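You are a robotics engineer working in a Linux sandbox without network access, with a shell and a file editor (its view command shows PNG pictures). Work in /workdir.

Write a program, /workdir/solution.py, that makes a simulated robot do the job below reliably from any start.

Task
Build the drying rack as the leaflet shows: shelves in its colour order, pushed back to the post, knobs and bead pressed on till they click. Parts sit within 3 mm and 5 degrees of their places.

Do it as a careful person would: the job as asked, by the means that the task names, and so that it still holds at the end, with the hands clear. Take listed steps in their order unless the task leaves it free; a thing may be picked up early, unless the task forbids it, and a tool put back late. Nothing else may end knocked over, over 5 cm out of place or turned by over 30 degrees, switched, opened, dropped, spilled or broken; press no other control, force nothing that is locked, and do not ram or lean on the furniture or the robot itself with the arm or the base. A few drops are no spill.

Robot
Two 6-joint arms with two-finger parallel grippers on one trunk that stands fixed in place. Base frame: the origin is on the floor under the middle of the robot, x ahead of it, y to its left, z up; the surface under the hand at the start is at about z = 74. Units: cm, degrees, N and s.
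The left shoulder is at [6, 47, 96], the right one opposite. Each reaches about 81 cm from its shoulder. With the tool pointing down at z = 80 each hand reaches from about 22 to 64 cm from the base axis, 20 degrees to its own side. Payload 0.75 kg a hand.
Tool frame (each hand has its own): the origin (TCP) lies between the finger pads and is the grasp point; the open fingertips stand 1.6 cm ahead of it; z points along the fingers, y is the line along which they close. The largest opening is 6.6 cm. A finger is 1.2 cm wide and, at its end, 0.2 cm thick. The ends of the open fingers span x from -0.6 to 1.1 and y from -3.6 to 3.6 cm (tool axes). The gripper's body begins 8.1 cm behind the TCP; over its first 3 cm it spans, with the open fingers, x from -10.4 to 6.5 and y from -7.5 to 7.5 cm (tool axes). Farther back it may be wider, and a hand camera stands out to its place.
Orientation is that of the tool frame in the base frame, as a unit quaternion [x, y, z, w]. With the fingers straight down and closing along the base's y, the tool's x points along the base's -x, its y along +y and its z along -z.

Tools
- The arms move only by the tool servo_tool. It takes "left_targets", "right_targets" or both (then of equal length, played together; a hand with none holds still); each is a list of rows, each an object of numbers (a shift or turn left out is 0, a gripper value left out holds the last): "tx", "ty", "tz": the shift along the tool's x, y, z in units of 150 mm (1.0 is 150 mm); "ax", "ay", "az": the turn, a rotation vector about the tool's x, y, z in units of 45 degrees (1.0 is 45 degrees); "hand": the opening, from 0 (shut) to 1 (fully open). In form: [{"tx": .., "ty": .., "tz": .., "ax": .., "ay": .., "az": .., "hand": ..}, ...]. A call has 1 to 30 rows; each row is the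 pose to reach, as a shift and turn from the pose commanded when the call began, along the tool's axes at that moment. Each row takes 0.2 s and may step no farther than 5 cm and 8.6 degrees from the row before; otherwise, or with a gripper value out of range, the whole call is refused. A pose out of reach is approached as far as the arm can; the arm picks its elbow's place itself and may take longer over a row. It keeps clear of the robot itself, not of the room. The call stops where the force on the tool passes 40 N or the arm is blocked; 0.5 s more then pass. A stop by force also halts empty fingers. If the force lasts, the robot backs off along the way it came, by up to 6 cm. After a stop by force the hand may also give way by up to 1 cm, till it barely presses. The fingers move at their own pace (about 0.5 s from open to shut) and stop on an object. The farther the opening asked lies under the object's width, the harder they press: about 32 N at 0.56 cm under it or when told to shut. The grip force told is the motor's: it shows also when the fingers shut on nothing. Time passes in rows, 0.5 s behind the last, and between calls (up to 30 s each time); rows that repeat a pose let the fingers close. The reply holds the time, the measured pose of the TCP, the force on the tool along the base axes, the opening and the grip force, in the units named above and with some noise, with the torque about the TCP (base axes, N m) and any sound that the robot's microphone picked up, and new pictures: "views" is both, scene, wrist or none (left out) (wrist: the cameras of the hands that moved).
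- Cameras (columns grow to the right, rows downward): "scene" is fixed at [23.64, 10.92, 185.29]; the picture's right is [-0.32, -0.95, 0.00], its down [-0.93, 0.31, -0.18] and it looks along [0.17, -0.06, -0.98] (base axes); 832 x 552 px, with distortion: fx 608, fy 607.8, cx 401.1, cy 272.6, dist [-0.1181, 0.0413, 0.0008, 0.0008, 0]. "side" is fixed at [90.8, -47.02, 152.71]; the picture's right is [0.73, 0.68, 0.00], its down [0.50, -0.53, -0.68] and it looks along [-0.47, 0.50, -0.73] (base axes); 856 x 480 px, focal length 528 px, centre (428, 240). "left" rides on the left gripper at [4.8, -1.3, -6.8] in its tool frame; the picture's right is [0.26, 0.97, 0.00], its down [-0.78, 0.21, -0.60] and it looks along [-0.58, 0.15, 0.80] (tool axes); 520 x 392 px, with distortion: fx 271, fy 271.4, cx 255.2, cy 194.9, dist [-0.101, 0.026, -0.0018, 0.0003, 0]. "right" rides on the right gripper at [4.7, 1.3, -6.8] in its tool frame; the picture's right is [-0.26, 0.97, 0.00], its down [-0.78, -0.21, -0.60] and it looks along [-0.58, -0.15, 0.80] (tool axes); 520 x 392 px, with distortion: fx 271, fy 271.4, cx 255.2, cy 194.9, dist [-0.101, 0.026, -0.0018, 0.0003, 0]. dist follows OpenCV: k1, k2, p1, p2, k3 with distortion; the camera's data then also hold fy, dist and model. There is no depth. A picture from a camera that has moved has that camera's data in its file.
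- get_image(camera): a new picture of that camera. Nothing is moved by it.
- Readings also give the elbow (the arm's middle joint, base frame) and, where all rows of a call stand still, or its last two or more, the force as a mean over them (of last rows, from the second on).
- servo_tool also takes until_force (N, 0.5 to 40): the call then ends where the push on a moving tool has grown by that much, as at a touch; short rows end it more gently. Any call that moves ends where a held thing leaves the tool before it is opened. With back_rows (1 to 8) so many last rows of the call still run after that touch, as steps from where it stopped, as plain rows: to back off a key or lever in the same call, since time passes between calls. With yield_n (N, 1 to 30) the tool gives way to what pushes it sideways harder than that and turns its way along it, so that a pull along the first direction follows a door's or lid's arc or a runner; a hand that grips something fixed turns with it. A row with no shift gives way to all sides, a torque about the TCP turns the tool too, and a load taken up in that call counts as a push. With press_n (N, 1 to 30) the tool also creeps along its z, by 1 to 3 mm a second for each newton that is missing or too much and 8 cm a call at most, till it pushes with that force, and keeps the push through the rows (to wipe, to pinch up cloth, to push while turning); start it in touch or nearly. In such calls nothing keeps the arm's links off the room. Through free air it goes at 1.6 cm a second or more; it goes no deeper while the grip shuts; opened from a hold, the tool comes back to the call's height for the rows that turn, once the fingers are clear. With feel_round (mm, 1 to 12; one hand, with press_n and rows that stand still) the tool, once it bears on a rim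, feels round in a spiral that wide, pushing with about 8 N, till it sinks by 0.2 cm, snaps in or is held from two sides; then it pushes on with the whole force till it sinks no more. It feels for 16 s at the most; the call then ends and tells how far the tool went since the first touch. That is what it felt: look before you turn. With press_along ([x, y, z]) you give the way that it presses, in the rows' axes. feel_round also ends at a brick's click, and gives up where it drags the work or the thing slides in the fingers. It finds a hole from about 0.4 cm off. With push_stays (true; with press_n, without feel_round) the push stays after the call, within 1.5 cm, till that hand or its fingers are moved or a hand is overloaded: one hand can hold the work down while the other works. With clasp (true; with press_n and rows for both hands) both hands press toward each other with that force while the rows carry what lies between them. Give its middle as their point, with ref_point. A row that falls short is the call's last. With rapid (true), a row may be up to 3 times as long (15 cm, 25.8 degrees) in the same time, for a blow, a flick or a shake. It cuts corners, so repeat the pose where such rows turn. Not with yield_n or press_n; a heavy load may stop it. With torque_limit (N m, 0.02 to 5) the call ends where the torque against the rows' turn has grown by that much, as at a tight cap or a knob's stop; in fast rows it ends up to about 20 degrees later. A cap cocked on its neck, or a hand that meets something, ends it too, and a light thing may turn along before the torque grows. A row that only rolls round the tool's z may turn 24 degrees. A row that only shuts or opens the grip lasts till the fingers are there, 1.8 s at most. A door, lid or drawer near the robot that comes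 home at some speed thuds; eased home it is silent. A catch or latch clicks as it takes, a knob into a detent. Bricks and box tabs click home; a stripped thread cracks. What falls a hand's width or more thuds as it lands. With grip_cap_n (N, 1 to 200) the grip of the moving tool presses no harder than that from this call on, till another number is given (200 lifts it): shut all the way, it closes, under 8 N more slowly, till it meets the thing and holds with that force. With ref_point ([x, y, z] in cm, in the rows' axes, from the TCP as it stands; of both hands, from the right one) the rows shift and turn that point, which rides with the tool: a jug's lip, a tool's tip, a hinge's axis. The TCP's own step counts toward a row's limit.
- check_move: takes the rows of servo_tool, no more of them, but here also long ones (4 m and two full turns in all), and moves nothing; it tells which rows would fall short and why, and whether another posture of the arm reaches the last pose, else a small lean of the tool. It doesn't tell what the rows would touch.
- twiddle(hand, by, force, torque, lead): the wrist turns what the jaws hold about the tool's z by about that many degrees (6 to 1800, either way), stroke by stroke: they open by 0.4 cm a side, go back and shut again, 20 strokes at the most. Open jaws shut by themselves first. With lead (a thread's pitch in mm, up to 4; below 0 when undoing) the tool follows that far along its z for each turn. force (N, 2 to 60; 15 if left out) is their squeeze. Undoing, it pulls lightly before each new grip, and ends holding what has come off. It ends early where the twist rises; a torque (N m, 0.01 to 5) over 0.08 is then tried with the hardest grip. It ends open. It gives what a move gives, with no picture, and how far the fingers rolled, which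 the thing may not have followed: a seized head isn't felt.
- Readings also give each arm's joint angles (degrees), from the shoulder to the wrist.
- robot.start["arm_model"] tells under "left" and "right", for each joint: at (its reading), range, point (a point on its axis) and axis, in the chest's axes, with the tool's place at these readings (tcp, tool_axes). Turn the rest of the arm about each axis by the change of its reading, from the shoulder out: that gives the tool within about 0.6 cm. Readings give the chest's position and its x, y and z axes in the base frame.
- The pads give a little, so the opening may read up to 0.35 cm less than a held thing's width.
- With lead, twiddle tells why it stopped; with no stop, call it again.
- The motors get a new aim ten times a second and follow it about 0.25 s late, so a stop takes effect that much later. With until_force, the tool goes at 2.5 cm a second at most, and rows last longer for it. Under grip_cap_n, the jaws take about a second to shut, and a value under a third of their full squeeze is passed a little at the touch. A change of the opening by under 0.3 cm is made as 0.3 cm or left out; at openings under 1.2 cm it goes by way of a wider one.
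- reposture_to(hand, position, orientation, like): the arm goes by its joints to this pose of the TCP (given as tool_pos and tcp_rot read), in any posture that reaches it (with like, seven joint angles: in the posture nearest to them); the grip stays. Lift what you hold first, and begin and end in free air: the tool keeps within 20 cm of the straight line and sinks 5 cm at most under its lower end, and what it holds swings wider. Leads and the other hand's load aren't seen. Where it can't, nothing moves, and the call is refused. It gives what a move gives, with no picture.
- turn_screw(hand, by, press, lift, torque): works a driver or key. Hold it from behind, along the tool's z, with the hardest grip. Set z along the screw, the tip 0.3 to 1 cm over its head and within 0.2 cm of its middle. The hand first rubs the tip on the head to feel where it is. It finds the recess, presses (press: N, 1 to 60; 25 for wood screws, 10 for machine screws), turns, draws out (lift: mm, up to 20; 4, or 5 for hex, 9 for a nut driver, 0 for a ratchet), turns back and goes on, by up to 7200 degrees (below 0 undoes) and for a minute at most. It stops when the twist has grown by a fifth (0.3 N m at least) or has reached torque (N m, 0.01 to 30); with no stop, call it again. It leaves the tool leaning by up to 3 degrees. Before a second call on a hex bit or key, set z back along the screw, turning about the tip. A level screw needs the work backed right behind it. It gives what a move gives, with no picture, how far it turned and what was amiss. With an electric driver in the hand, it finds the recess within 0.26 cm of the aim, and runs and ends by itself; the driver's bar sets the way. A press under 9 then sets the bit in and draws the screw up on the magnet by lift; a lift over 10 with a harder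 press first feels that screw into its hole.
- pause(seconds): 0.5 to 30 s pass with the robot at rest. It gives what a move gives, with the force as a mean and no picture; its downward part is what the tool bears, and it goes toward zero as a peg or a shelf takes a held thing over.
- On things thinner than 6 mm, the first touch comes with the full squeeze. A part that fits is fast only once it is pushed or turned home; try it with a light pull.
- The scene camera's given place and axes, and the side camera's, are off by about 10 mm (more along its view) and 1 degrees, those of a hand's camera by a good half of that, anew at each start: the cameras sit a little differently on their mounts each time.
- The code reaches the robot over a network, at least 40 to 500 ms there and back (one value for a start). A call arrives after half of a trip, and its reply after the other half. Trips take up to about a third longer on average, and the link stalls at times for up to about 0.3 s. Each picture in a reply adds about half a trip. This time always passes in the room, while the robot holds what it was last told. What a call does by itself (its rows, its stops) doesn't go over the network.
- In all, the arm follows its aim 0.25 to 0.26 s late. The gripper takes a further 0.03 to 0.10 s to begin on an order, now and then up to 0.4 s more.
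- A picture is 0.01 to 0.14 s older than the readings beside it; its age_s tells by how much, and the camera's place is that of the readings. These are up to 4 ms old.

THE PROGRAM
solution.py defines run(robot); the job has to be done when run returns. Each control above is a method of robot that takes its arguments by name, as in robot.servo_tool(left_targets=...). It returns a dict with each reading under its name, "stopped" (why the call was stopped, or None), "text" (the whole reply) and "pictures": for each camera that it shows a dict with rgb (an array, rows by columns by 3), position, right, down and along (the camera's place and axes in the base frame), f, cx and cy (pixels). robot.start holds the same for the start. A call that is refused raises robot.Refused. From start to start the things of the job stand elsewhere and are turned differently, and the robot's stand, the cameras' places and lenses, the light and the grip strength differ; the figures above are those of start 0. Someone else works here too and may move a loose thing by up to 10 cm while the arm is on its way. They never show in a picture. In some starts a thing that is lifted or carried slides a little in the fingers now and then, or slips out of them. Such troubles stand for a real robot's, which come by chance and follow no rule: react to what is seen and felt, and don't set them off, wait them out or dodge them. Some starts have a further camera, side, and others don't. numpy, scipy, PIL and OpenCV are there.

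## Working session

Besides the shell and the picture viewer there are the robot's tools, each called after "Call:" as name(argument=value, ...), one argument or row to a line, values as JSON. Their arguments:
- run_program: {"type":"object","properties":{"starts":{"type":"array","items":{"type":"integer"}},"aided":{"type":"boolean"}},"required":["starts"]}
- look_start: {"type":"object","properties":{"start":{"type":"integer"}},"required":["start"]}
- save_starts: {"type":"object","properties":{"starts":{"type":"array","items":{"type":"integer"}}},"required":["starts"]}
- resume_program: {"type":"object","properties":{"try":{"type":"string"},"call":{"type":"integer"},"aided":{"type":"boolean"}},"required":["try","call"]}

Start 0 reads:
time: 0.0
left_tool_pos: [36.47, 20.46, 104.49]
left_tcp_rot: [0.0, 1.0, 0.004, -0.005]
left_contact_force: [0.6, 1.0, -1.0]
left_moment: [0.0, 0.03, 0.0]
left_grip_width: 6.61
left_gripper_force: 0.1
left_joint angles: [41.0, 9.3, 0.0, 81.1, 0.1, 90.5, 41.0]
left_elbow: [14.1, 40.01, 124.7]
right_tool_pos: [33.72, -10.74, 98.08]
right_tcp_rot: [0.0, 1.0, -0.006, -0.005]
right_contact_force: [0.2, 0.1, -0.3]
right_moment: [0.01, 0.01, 0.0]
right_grip_width: 6.61
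right_gripper_force: 0.2
right_joint angles: [52.6, 20.8, 0.0, 76.7, 0.0, 83.4, 52.5]
right_elbow: [15.79, -34.11, 121.91]
chest position: [0.0, -0.0, 96.0]
chest axes: [[1.0, 0.0, 0.0], [0.0, 1.0, 0.0], [0.0, 0.0, 1.0]]
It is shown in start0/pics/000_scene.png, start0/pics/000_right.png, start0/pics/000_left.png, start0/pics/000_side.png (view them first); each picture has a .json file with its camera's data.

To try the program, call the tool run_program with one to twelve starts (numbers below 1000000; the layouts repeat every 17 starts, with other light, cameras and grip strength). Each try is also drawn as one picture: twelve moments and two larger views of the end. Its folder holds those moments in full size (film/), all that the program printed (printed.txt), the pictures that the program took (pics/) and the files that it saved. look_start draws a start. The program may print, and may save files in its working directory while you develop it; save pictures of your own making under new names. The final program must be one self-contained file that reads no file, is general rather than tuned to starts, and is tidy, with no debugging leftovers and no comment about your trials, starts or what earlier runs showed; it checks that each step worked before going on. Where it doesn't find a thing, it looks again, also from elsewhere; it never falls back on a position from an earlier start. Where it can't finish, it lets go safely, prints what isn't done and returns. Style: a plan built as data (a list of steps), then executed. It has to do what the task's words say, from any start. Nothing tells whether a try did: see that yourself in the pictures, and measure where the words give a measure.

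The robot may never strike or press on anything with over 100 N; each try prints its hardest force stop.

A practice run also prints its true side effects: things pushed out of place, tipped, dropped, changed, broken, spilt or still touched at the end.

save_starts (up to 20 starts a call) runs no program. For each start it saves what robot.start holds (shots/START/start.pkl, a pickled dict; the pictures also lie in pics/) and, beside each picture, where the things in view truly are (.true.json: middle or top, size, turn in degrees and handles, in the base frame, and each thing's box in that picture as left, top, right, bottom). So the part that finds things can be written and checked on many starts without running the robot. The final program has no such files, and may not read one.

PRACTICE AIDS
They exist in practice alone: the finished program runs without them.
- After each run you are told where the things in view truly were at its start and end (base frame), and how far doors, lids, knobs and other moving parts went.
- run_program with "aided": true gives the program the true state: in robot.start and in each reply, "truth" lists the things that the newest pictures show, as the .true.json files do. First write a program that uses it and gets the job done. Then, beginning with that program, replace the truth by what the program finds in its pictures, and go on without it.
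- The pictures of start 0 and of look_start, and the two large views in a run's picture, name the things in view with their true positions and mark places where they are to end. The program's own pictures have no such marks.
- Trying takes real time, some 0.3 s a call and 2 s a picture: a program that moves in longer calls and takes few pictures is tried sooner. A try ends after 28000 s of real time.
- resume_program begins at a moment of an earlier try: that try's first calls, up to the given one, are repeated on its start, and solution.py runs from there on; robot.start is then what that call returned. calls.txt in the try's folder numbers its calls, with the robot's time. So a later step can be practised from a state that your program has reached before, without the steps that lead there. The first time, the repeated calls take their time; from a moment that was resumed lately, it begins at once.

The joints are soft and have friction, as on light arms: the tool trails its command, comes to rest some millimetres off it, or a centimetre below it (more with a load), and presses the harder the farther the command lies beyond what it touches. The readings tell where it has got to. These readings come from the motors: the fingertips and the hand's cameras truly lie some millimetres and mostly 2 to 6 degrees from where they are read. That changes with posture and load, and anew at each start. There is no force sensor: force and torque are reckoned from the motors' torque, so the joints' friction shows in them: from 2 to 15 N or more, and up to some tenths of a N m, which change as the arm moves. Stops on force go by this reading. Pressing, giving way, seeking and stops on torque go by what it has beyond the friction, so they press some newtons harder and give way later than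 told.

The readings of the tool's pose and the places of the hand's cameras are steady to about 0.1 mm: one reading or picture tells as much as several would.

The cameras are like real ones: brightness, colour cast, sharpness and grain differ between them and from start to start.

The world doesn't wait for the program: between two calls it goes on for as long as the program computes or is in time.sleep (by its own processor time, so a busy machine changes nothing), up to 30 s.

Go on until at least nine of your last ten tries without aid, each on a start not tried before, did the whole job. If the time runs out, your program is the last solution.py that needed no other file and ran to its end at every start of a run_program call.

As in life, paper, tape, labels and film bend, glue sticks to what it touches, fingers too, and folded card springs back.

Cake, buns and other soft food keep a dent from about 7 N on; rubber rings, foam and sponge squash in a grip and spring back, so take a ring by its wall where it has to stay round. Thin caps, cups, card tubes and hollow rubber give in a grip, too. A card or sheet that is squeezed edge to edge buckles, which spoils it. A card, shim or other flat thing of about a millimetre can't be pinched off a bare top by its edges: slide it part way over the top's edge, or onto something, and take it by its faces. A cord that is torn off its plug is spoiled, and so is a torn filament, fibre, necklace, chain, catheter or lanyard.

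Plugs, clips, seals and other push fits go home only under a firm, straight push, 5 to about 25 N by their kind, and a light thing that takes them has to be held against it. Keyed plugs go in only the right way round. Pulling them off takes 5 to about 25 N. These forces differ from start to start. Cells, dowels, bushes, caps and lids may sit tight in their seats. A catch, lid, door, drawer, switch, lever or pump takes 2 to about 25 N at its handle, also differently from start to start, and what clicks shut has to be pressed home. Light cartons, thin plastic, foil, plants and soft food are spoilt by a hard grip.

```bash
cd /workdir; ls -laR . | head -50; for f in start0/pics/*.json; do echo $f; cat $f; echo; done; nproc; free -g; python3 -c "import cv2, scipy, numpy; print(cv2.__version__, scipy.__version__, numpy.__version__)"
```

```text
.:
total 16
drwxr-xr-x  4 agent agent 4096 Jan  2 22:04 .
drwxr-xr-x 22 root  root  4096 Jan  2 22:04 ..
drwxr-xr-x  2 agent agent 4096 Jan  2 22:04 pics
drwxr-xr-x  3 agent agent 4096 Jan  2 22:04 start0

./pics:
total 8
drwxr-xr-x 2 agent agent 4096 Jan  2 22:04 .
drwxr-xr-x 4 agent agent 4096 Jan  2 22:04 ..

./start0:
total 12
drwxr-xr-x 3 agent agent 4096 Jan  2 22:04 .
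drwxr-xr-x 4 agent agent 4096 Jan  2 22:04 ..
drwxr-xr-x 2 agent agent 4096 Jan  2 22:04 pics

./start0/pics:
total 1984
drwxr-xr-x 2 agent agent   4096 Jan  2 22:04 .
drwxr-xr-x 3 agent agent   4096 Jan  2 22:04 ..
-rw-r--r-- 1 agent agent    272 Jan  1  1970 000_left.json
-rw-r--r-- 1 agent agent 319756 Jan  1  1970 000_left.png
-rw-r--r-- 1 agent agent    274 Jan  1  1970 000_right.json
-rw-r--r-- 1 agent agent 258022 Jan  1  1970 000_right.png
-rw-r--r-- 1 agent agent    274 Jan  1  1970 000_scene.json
-rw-r--r-- 1 agent agent 749759 Jan  1  1970 000_scene.png
-rw-r--r-- 1 agent agent    195 Jan  1  1970 000_side.json
-rw-r--r-- 1 agent agent 669127 Jan  1  1970 000_side.png
start0/pics/000_left.json
{"position": [31.76, 19.11, 111.3], "right": [-0.2548, 0.9669, 0.0096], "down": [0.7822, 0.2004, 0.5899], "along": [0.5685, 0.1578, -0.8074], "f": 271.0, "cx": 255.2, "cy": 194.9, "fy": 271.4, "dist": [-0.101, 0.026, -0.0018, 0.0003, 0], "model": "radial", "age_s": 0.041}
start0/pics/000_right.json
{"position": [29.01, -9.48, 104.91], "right": [0.2563, 0.9665, -0.015], "down": [0.7804, -0.1977, 0.5932], "along": [0.5703, -0.1638, -0.8049], "f": 271.0, "cx": 255.2, "cy": 194.9, "fy": 271.4, "dist": [-0.101, 0.026, -0.0018, 0.0003, 0], "model": "radial", "age_s": 0.039}
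start0/pics/000_scene.json
{"position": [23.64, 10.92, 185.29], "right": [-0.3169, -0.9484, 0.0], "down": [-0.9337, 0.312, -0.1756], "along": [0.1666, -0.0557, -0.9845], "f": 608.0, "cx": 401.1, "cy": 272.6, "fy": 607.8, "dist": [-0.1181, 0.0413, 0.0008, 0.0008, 0], "model": "radial", "age_s": 0.047}
start0/pics/000_side.json
{"position": [90.8, -47.02, 152.71], "right": [0.7301, 0.6833, 0.0], "down": [0.4983, -0.5325, -0.6842], "along": [-0.4675, 0.4995, -0.7293], "f": 528.2, "cx": 428.0, "cy": 240.0, "age_s": 0.023}
2
               total        used        free      shared  buff/cache   available
Mem:               3           0           3           0           0           3
Swap:              0           0           0
4.12.0 1.16.1 2.3.5
```

View /workdir/start0/pics/000_scene.png

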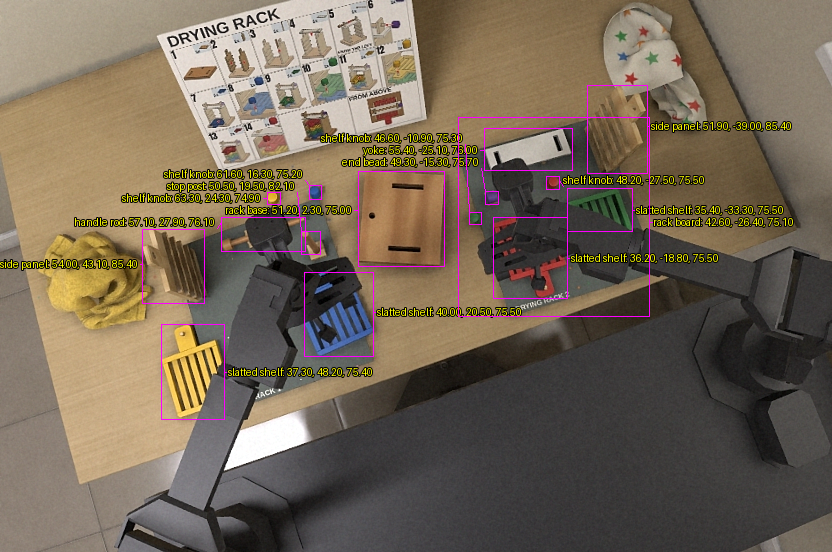

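View /workdir/start0/pics/000_side.png

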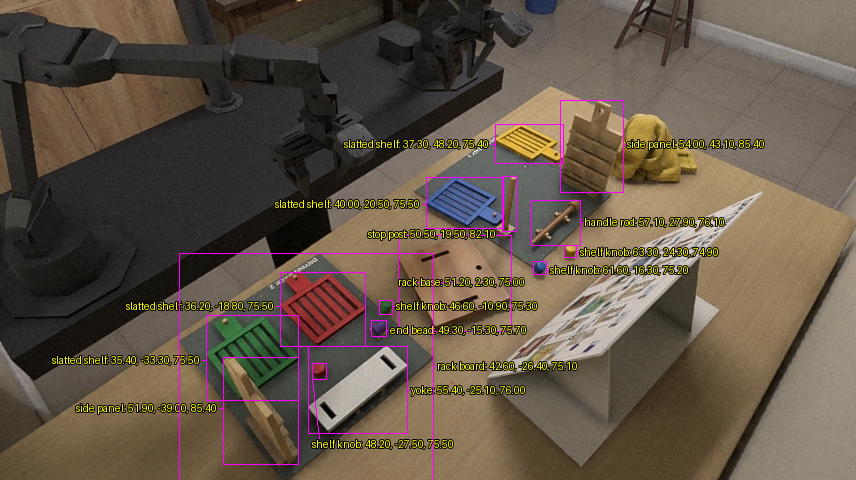

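View /workdir/start0/pics/000_left.png

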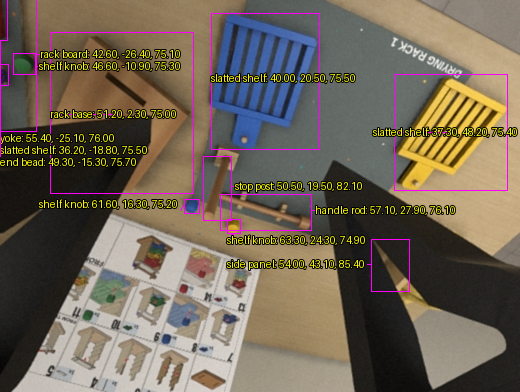

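View /workdir/start0/pics/000_right.png

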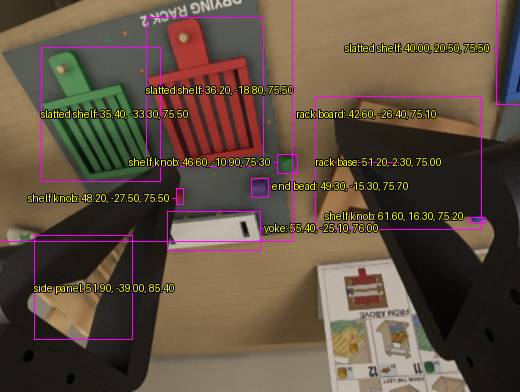

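Call:
save_starts(
  starts=[0,1,2,3,4,5,6,7,8,9,10,11,12,13,14,15,16],
)

```text
shots/0: start.pkl, pics/000_scene.true.json, pics/000_right.true.json, pics/000_left.true.json, pics/000_side.true.json
shots/1: start.pkl, pics/000_scene.true.json, pics/000_right.true.json, pics/000_left.true.json, pics/000_side.true.json
shots/2: start.pkl, pics/000_scene.true.json, pics/000_right.true.json, pics/000_left.true.json, pics/000_side.true.json
shots/3: start.pkl, pics/000_scene.true.json, pics/000_right.true.json, pics/000_left.true.json, pics/000_side.true.json
shots/4: start.pkl, pics/000_scene.true.json, pics/000_right.true.json, pics/000_left.true.json, pics/000_side.true.json
shots/5: start.pkl, pics/000_scene.true.json, pics/000_right.true.json, pics/000_left.true.json, pics/000_side.true.json
shots/6: start.pkl, pics/000_scene.true.json, pics/000_right.true.json, pics/000_left.true.json, pics/000_side.true.json
shots/7: start.pkl, pics/000_scene.true.json, pics/000_right.true.json, pics/000_left.true.json, pics/000_side.true.json
shots/8: start.pkl, pics/000_scene.true.json, pics/000_right.true.json, pics/000_left.true.json, pics/000_side.true.json
shots/9: start.pkl, pics/000_scene.true.json, pics/000_right.true.json, pics/000_left.true.json, pics/000_side.true.json
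shots/10: start.pkl, pics/000_scene.true.json, pics/000_right.true.json, pics/000_left.true.json, pics/000_side.true.json
shots/11: start.pkl, pics/000_scene.true.json, pics/000_right.true.json, pics/000_left.true.json, pics/000_side.true.json
shots/12: start.pkl, pics/000_scene.true.json, pics/000_right.true.json, pics/000_left.true.json, pics/000_side.true.json
shots/13: start.pkl, pics/000_scene.true.json, pics/000_right.true.json, pics/000_left.true.json, pics/000_side.true.json
shots/14: start.pkl, pics/000_scene.true.json, pics/000_right.true.json, pics/000_left.true.json, pics/000_side.true.json
shots/15: start.pkl, pics/000_scene.true.json, pics/000_right.true.json, pics/000_left.true.json, pics/000_side.true.json
shots/16: start.pkl, pics/000_scene.true.json, pics/000_right.true.json, pics/000_left.true.json, pics/000_side.true.json
```

```bash
cd /workdir; ls -R shots/0; cat shots/0/pics/000_scene.true.json; echo; python3 -c "
import pickle
d=pickle.load(open('shots/0/start.pkl','rb'))
for k,v in d.items():
    if k=='pictures':
        for c,p in v.items(): print(c,{a:(b if a!='rgb' else b.shape) for a,b in p.items()})
    else: print(k,v)
"
```

```text
shots/0:
pics
start.pkl

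shots/0/pics:
000_left.json
000_left.png
000_left.true.json
000_right.json
000_right.png
000_right.true.json
000_scene.json
000_scene.png
000_scene.true.json
000_side.json
000_side.png
000_side.true.json
{"time_s": 0.0, "things": [{"name": "rack base", "centre": [51.2, 2.3, 75.0], "size": [17.6, 15.2, 2.0], "yaw": -22.0, "tilt": 0, "foot_top_z": [74.0, 76.0], "box": [358, 171, 444, 266]}, {"name": "side panel", "centre": [54.0, 43.1, 85.4], "size": [1.7, 11.0, 21.5], "yaw": -90.0, "tilt": 0, "foot_top_z": [74.6, 96.1], "box": [142, 229, 204, 303]}, {"name": "side panel", "centre": [51.9, -39.0, 85.4], "size": [1.7, 11.0, 21.5], "yaw": 87.0, "tilt": 0, "foot_top_z": [74.6, 96.1], "box": [587, 85, 647, 173]}, {"name": "stop post", "centre": [50.5, 19.5, 82.1], "size": [1.2, 1.2, 15.0], "yaw": -90.0, "tilt": 0, "foot_top_z": [74.6, 89.6], "box": [301, 231, 320, 254]}, {"name": "yoke", "centre": [55.4, -25.1, 76.0], "size": [16.0, 5.2, 0.9], "yaw": -93.0, "tilt": 0, "foot_top_z": [75.6, 76.5], "box": [484, 128, 572, 170]}, {"name": "handle rod", "centre": [57.1, 27.9, 76.1], "size": [2.2, 2.2, 16.4], "yaw": 0.0, "tilt": 90, "foot_top_z": [74.8, 77.4], "box": [221, 217, 305, 251]}, {"name": "slatted shelf", "centre": [40.0, 20.5, 75.5], "size": [11.1, 16.0, 1.9], "yaw": 95.0, "tilt": 0, "foot_top_z": [74.6, 76.5], "box": [304, 272, 373, 356]}, {"name": "slatted shelf", "centre": [35.4, -33.3, 75.5], "size": [11.1, 16.0, 1.9], "yaw": -93.0, "tilt": 0, "foot_top_z": [74.6, 76.5], "box": [567, 188, 632, 231]}, {"name": "slatted shelf", "centre": [37.3, 48.2, 75.4], "size": [11.1, 16.0, 1.9], "yaw": 90.0, "tilt": 4, "foot_top_z": [74.0, 76.8], "box": [161, 324, 224, 419]}, {"name": "slatted shelf", "centre": [36.2, -18.8, 75.5], "size": [11.1, 16.0, 1.9], "yaw": -93.0, "tilt": 0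, "foot_top_z": [74.6, 76.5], "box": [493, 217, 567, 298]}, {"name": "end bead", "centre": [49.3, -15.3, 75.7], "size": [2.2, 2.2, 2.0], "yaw": 177.0, "tilt": 90, "foot_top_z": [74.5, 76.8], "box": [485, 191, 498, 204]}, {"name": "shelf knob", "centre": [61.6, 16.3, 75.2], "size": [2.1, 2.1, 1.8], "yaw": 131.0, "tilt": 19, "foot_top_z": [73.9, 76.5], "box": [309, 185, 321, 199]}, {"name": "shelf knob", "centre": [46.6, -10.9, 75.3], "size": [2.1, 2.1, 1.8], "yaw": -178.0, "tilt": 27, "foot_top_z": [73.9, 76.6], "box": [469, 212, 481, 224]}, {"name": "shelf knob", "centre": [63.3, 24.3, 74.9], "size": [2.1, 2.1, 1.8], "yaw": 24.0, "tilt": 0, "foot_top_z": [74.0, 75.8], "box": [267, 192, 280, 204]}, {"name": "shelf knob", "centre": [48.2, -27.5, 75.5], "size": [2.1, 2.1, 1.8], "yaw": -37.0, "tilt": 0, "foot_top_z": [74.6, 76.4], "box": [546, 176, 559, 189]}, {"name": "rack board", "centre": [42.6, -26.4, 75.1], "size": [30.0, 33.0, 2.2], "yaw": -93.0, "tilt": 0, "foot_top_z": [74.0, 76.2], "box": [458, 117, 649, 316]}]}
stopped None
text time: 0.0
left_tool_pos: [36.47, 20.46, 104.49]
left_tcp_rot: [0.0, 1.0, 0.004, -0.005]
left_contact_force: [0.6, 1.0, -1.0]
left_moment: [0.0, 0.03, 0.0]
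left_grip_width: 6.61
left_gripper_force: 0.1
left_joint angles: [41.0, 9.3, 0.0, 81.1, 0.1, 90.5, 41.0]
left_elbow: [14.1, 40.01, 124.7]
right_tool_pos: [33.72, -10.74, 98.08]
right_tcp_rot: [0.0, 1.0, -0.006, -0.005]
right_contact_force: [0.2, 0.1, -0.3]
right_moment: [0.01, 0.01, 0.0]
right_grip_width: 6.61
right_gripper_force: 0.2
right_joint angles: [52.6, 20.8, 0.0, 76.7, 0.0, 83.4, 52.5]
right_elbow: [15.79, -34.11, 121.91]
chest position: [0.0, -0.0, 96.0]
chest axes: [[1.0, 0.0, 0.0], [0.0, 1.0, 0.0], [0.0, 0.0, 1.0]]
time 0.0
left_tool_pos [36.47, 20.46, 104.49]
left_tcp_rot [0.0, 1.0, 0.004, -0.005]
left_contact_force [0.6, 1.0, -1.0]
left_moment [0.0, 0.03, 0.0]
left_grip_width 6.61
left_gripper_force 0.1
left_joint angles [41.0, 9.3, 0.0, 81.1, 0.1, 90.5, 41.0]
left_elbow [14.1, 40.01, 124.7]
right_tool_pos [33.72, -10.74, 98.08]
right_tcp_rot [0.0, 1.0, -0.006, -0.005]
right_contact_force [0.2, 0.1, -0.3]
right_moment [0.01, 0.01, 0.0]
right_grip_width 6.61
right_gripper_force 0.2
right_joint angles [52.6, 20.8, 0.0, 76.7, 0.0, 83.4, 52.5]
right_elbow [15.79, -34.11, 121.91]
chest position [0.0, -0.0, 96.0]
chest axes [[1.0, 0.0, 0.0], [0.0, 1.0, 0.0], [0.0, 0.0, 1.0]]
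scene {'position': array([ 23.64,  10.92, 185.29]), 'right': array([-0.3169, -0.9484,  0.    ]), 'down': array([-0.9337,  0.312 , -0.1756]), 'along': array([ 0.1666, -0.0557, -0.9845]), 'f': 608.0, 'cx': 401.1, 'cy': 272.6, 'fy': 607.8, 'dist': array([-0.1181,  0.0413,  0.0008,  0.0008,  0.    ]), 'model': 'radial', 'age_s': 0.047, 'rgb': (552, 832, 3)}
right {'position': array([ 29.01,  -9.48, 104.91]), 'right': array([ 0.2563,  0.9665, -0.015 ]), 'down': array([ 0.7804, -0.1977,  0.5932]), 'along': array([ 0.5703, -0.1638, -0.8049]), 'f': 271.0, 'cx': 255.2, 'cy': 194.9, 'fy': 271.4, 'dist': array([-0.101 ,  0.026 , -0.0018,  0.0003,  0.    ]), 'model': 'radial', 'age_s': 0.039, 'rgb': (392, 520, 3)}
left {'position': array([ 31.76,  19.11, 111.3 ]), 'right': array([-0.2548,  0.9669,  0.0096]), 'down': array([0.7822, 0.2004, 0.5899]), 'along': array([ 0.5685,  0.1578, -0.8074]), 'f': 271.0, 'cx': 255.2, 'cy': 194.9, 'fy': 271.4, 'dist': array([-0.101 ,  0.026 , -0.0018,  0.0003,  0.    ]), 'model': 'radial', 'age_s': 0.041, 'rgb': (392, 520, 3)}
side {'position': array([ 90.8 , -47.02, 152.71]), 'right': array([0.7301, 0.6833, 0.    ]), 'down': array([ 0.4983, -0.5325, -0.6842]), 'along': array([-0.4675,  0.4995, -0.7293]), 'f': 528.2, 'cx': 428.0, 'cy': 240.0, 'age_s': 0.023, 'rgb': (480, 856, 3)}
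arm_model {'left': {'at': [41.05, 9.25, 0.0, 81.1, 0.08, 90.47, 40.96], 'range': [[-175.0, 175.0], [-104.0, 70.0], [0.0, 0.0], [2.0, 178.0], [-175.0, 175.0], [-105.0, 126.0], [-175.0, 175.0]], 'point': [[6.0, 47.0, -4.8], [6.0, 47.0, 0.0], [6.0, 47.0, 0.0], [14.07, 39.97, 28.65], [29.15, 26.84, 28.53], [36.7, 20.27, 28.47], [36.57, 20.36, 17.99]], 'axis': [[0.0, 0.0, -1.0], [0.6567, 0.7542, 0.0], [0.0, 0.0, 0.0], [0.6567, 0.7542, 0.0], [-0.7542, 0.6567, 0.0062], [0.6567, 0.7542, -0.0014], [0.0117, -0.0084, 0.9999]], 'slides': [False, False, False, False, False, False, False], 'tcp': [36.47, 20.44, 8.5], 'tool_axes': [[-0.9999, 0.0006, 0.0109], [0.0007, 1.0, 0.0084], [-0.0109, 0.0084, -0.9999]]}, 'right': {'at': [52.59, 20.76, 0.0, 76.69, 0.01, 83.44, 52.54], 'range': [[-175.0, 175.0], [-104.0, 70.0], [0.0, 0.0], [2.0, 178.0], [-175.0, 175.0], [-105.0, 126.0], [-175.0, 175.0]], 'point': [[6.0, -47.0, -4.81], [6.0, -47.0, 0.0], [6.0, -47.0, 0.0], [15.84, -34.13, 25.94], [27.89, -18.38, 23.35], [33.91, -10.5, 22.06], [33.81, -10.63, 11.58]], 'axis': [[0.0, 0.0, 1.0], [-0.7943, 0.6075, 0.0], [0.0, 0.0, 0.0], [-0.7943, 0.6075, 0.0], [0.6023, 0.7877, -0.1296], [-0.7943, 0.6075, 0.0001], [-0.0095, -0.0122, -0.9999]], 'slides': [False, False, False, False, False, False, False], 'tcp': [33.73, -10.75, 2.08], 'tool_axes': [[-1.0, -0.0001, 0.0087], [-0.0002, 0.9999, -0.0122], [-0.0087, -0.0122, -0.9999]]}}
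```

```bash
cd /workdir; mkdir -p v; python3 -c "
import cv2,glob,os
import numpy as np
im=cv2.imread('shots/0/pics/000_scene.png')
c=im[0:180,140:440]
cv2.imwrite('v/leaf0.png',cv2.resize(c,None,fx=5,fy=5,interpolation=cv2.INTER_CUBIC))
cv2.imwrite('v/sc0.png',cv2.resize(im,None,fx=2,fy=2,interpolation=cv2.INTER_CUBIC))
for g in range(3):
    ims=[cv2.imread(f'shots/{s}/pics/000_scene.png') for s in range(g*6,min(17,g*6+6))]
    while len(ims)<6: ims.append(np.zeros_like(ims[0]))
    print([i.shape for i in ims])
    cv2.imwrite(f'v/m{g}.png',np.vstack([np.hstack(ims[i:i+2]) for i in (0,2,4)]))
"
```

```text
[(552, 832, 3), (552, 832, 3), (552, 832, 3), (552, 832, 3), (552, 832, 3), (552, 832, 3)]
[(552, 832, 3), (552, 832, 3), (552, 832, 3), (552, 832, 3), (552, 832, 3), (552, 832, 3)]
[(552, 832, 3), (552, 832, 3), (552, 832, 3), (552, 832, 3), (552, 832, 3), (552, 832, 3)]
```

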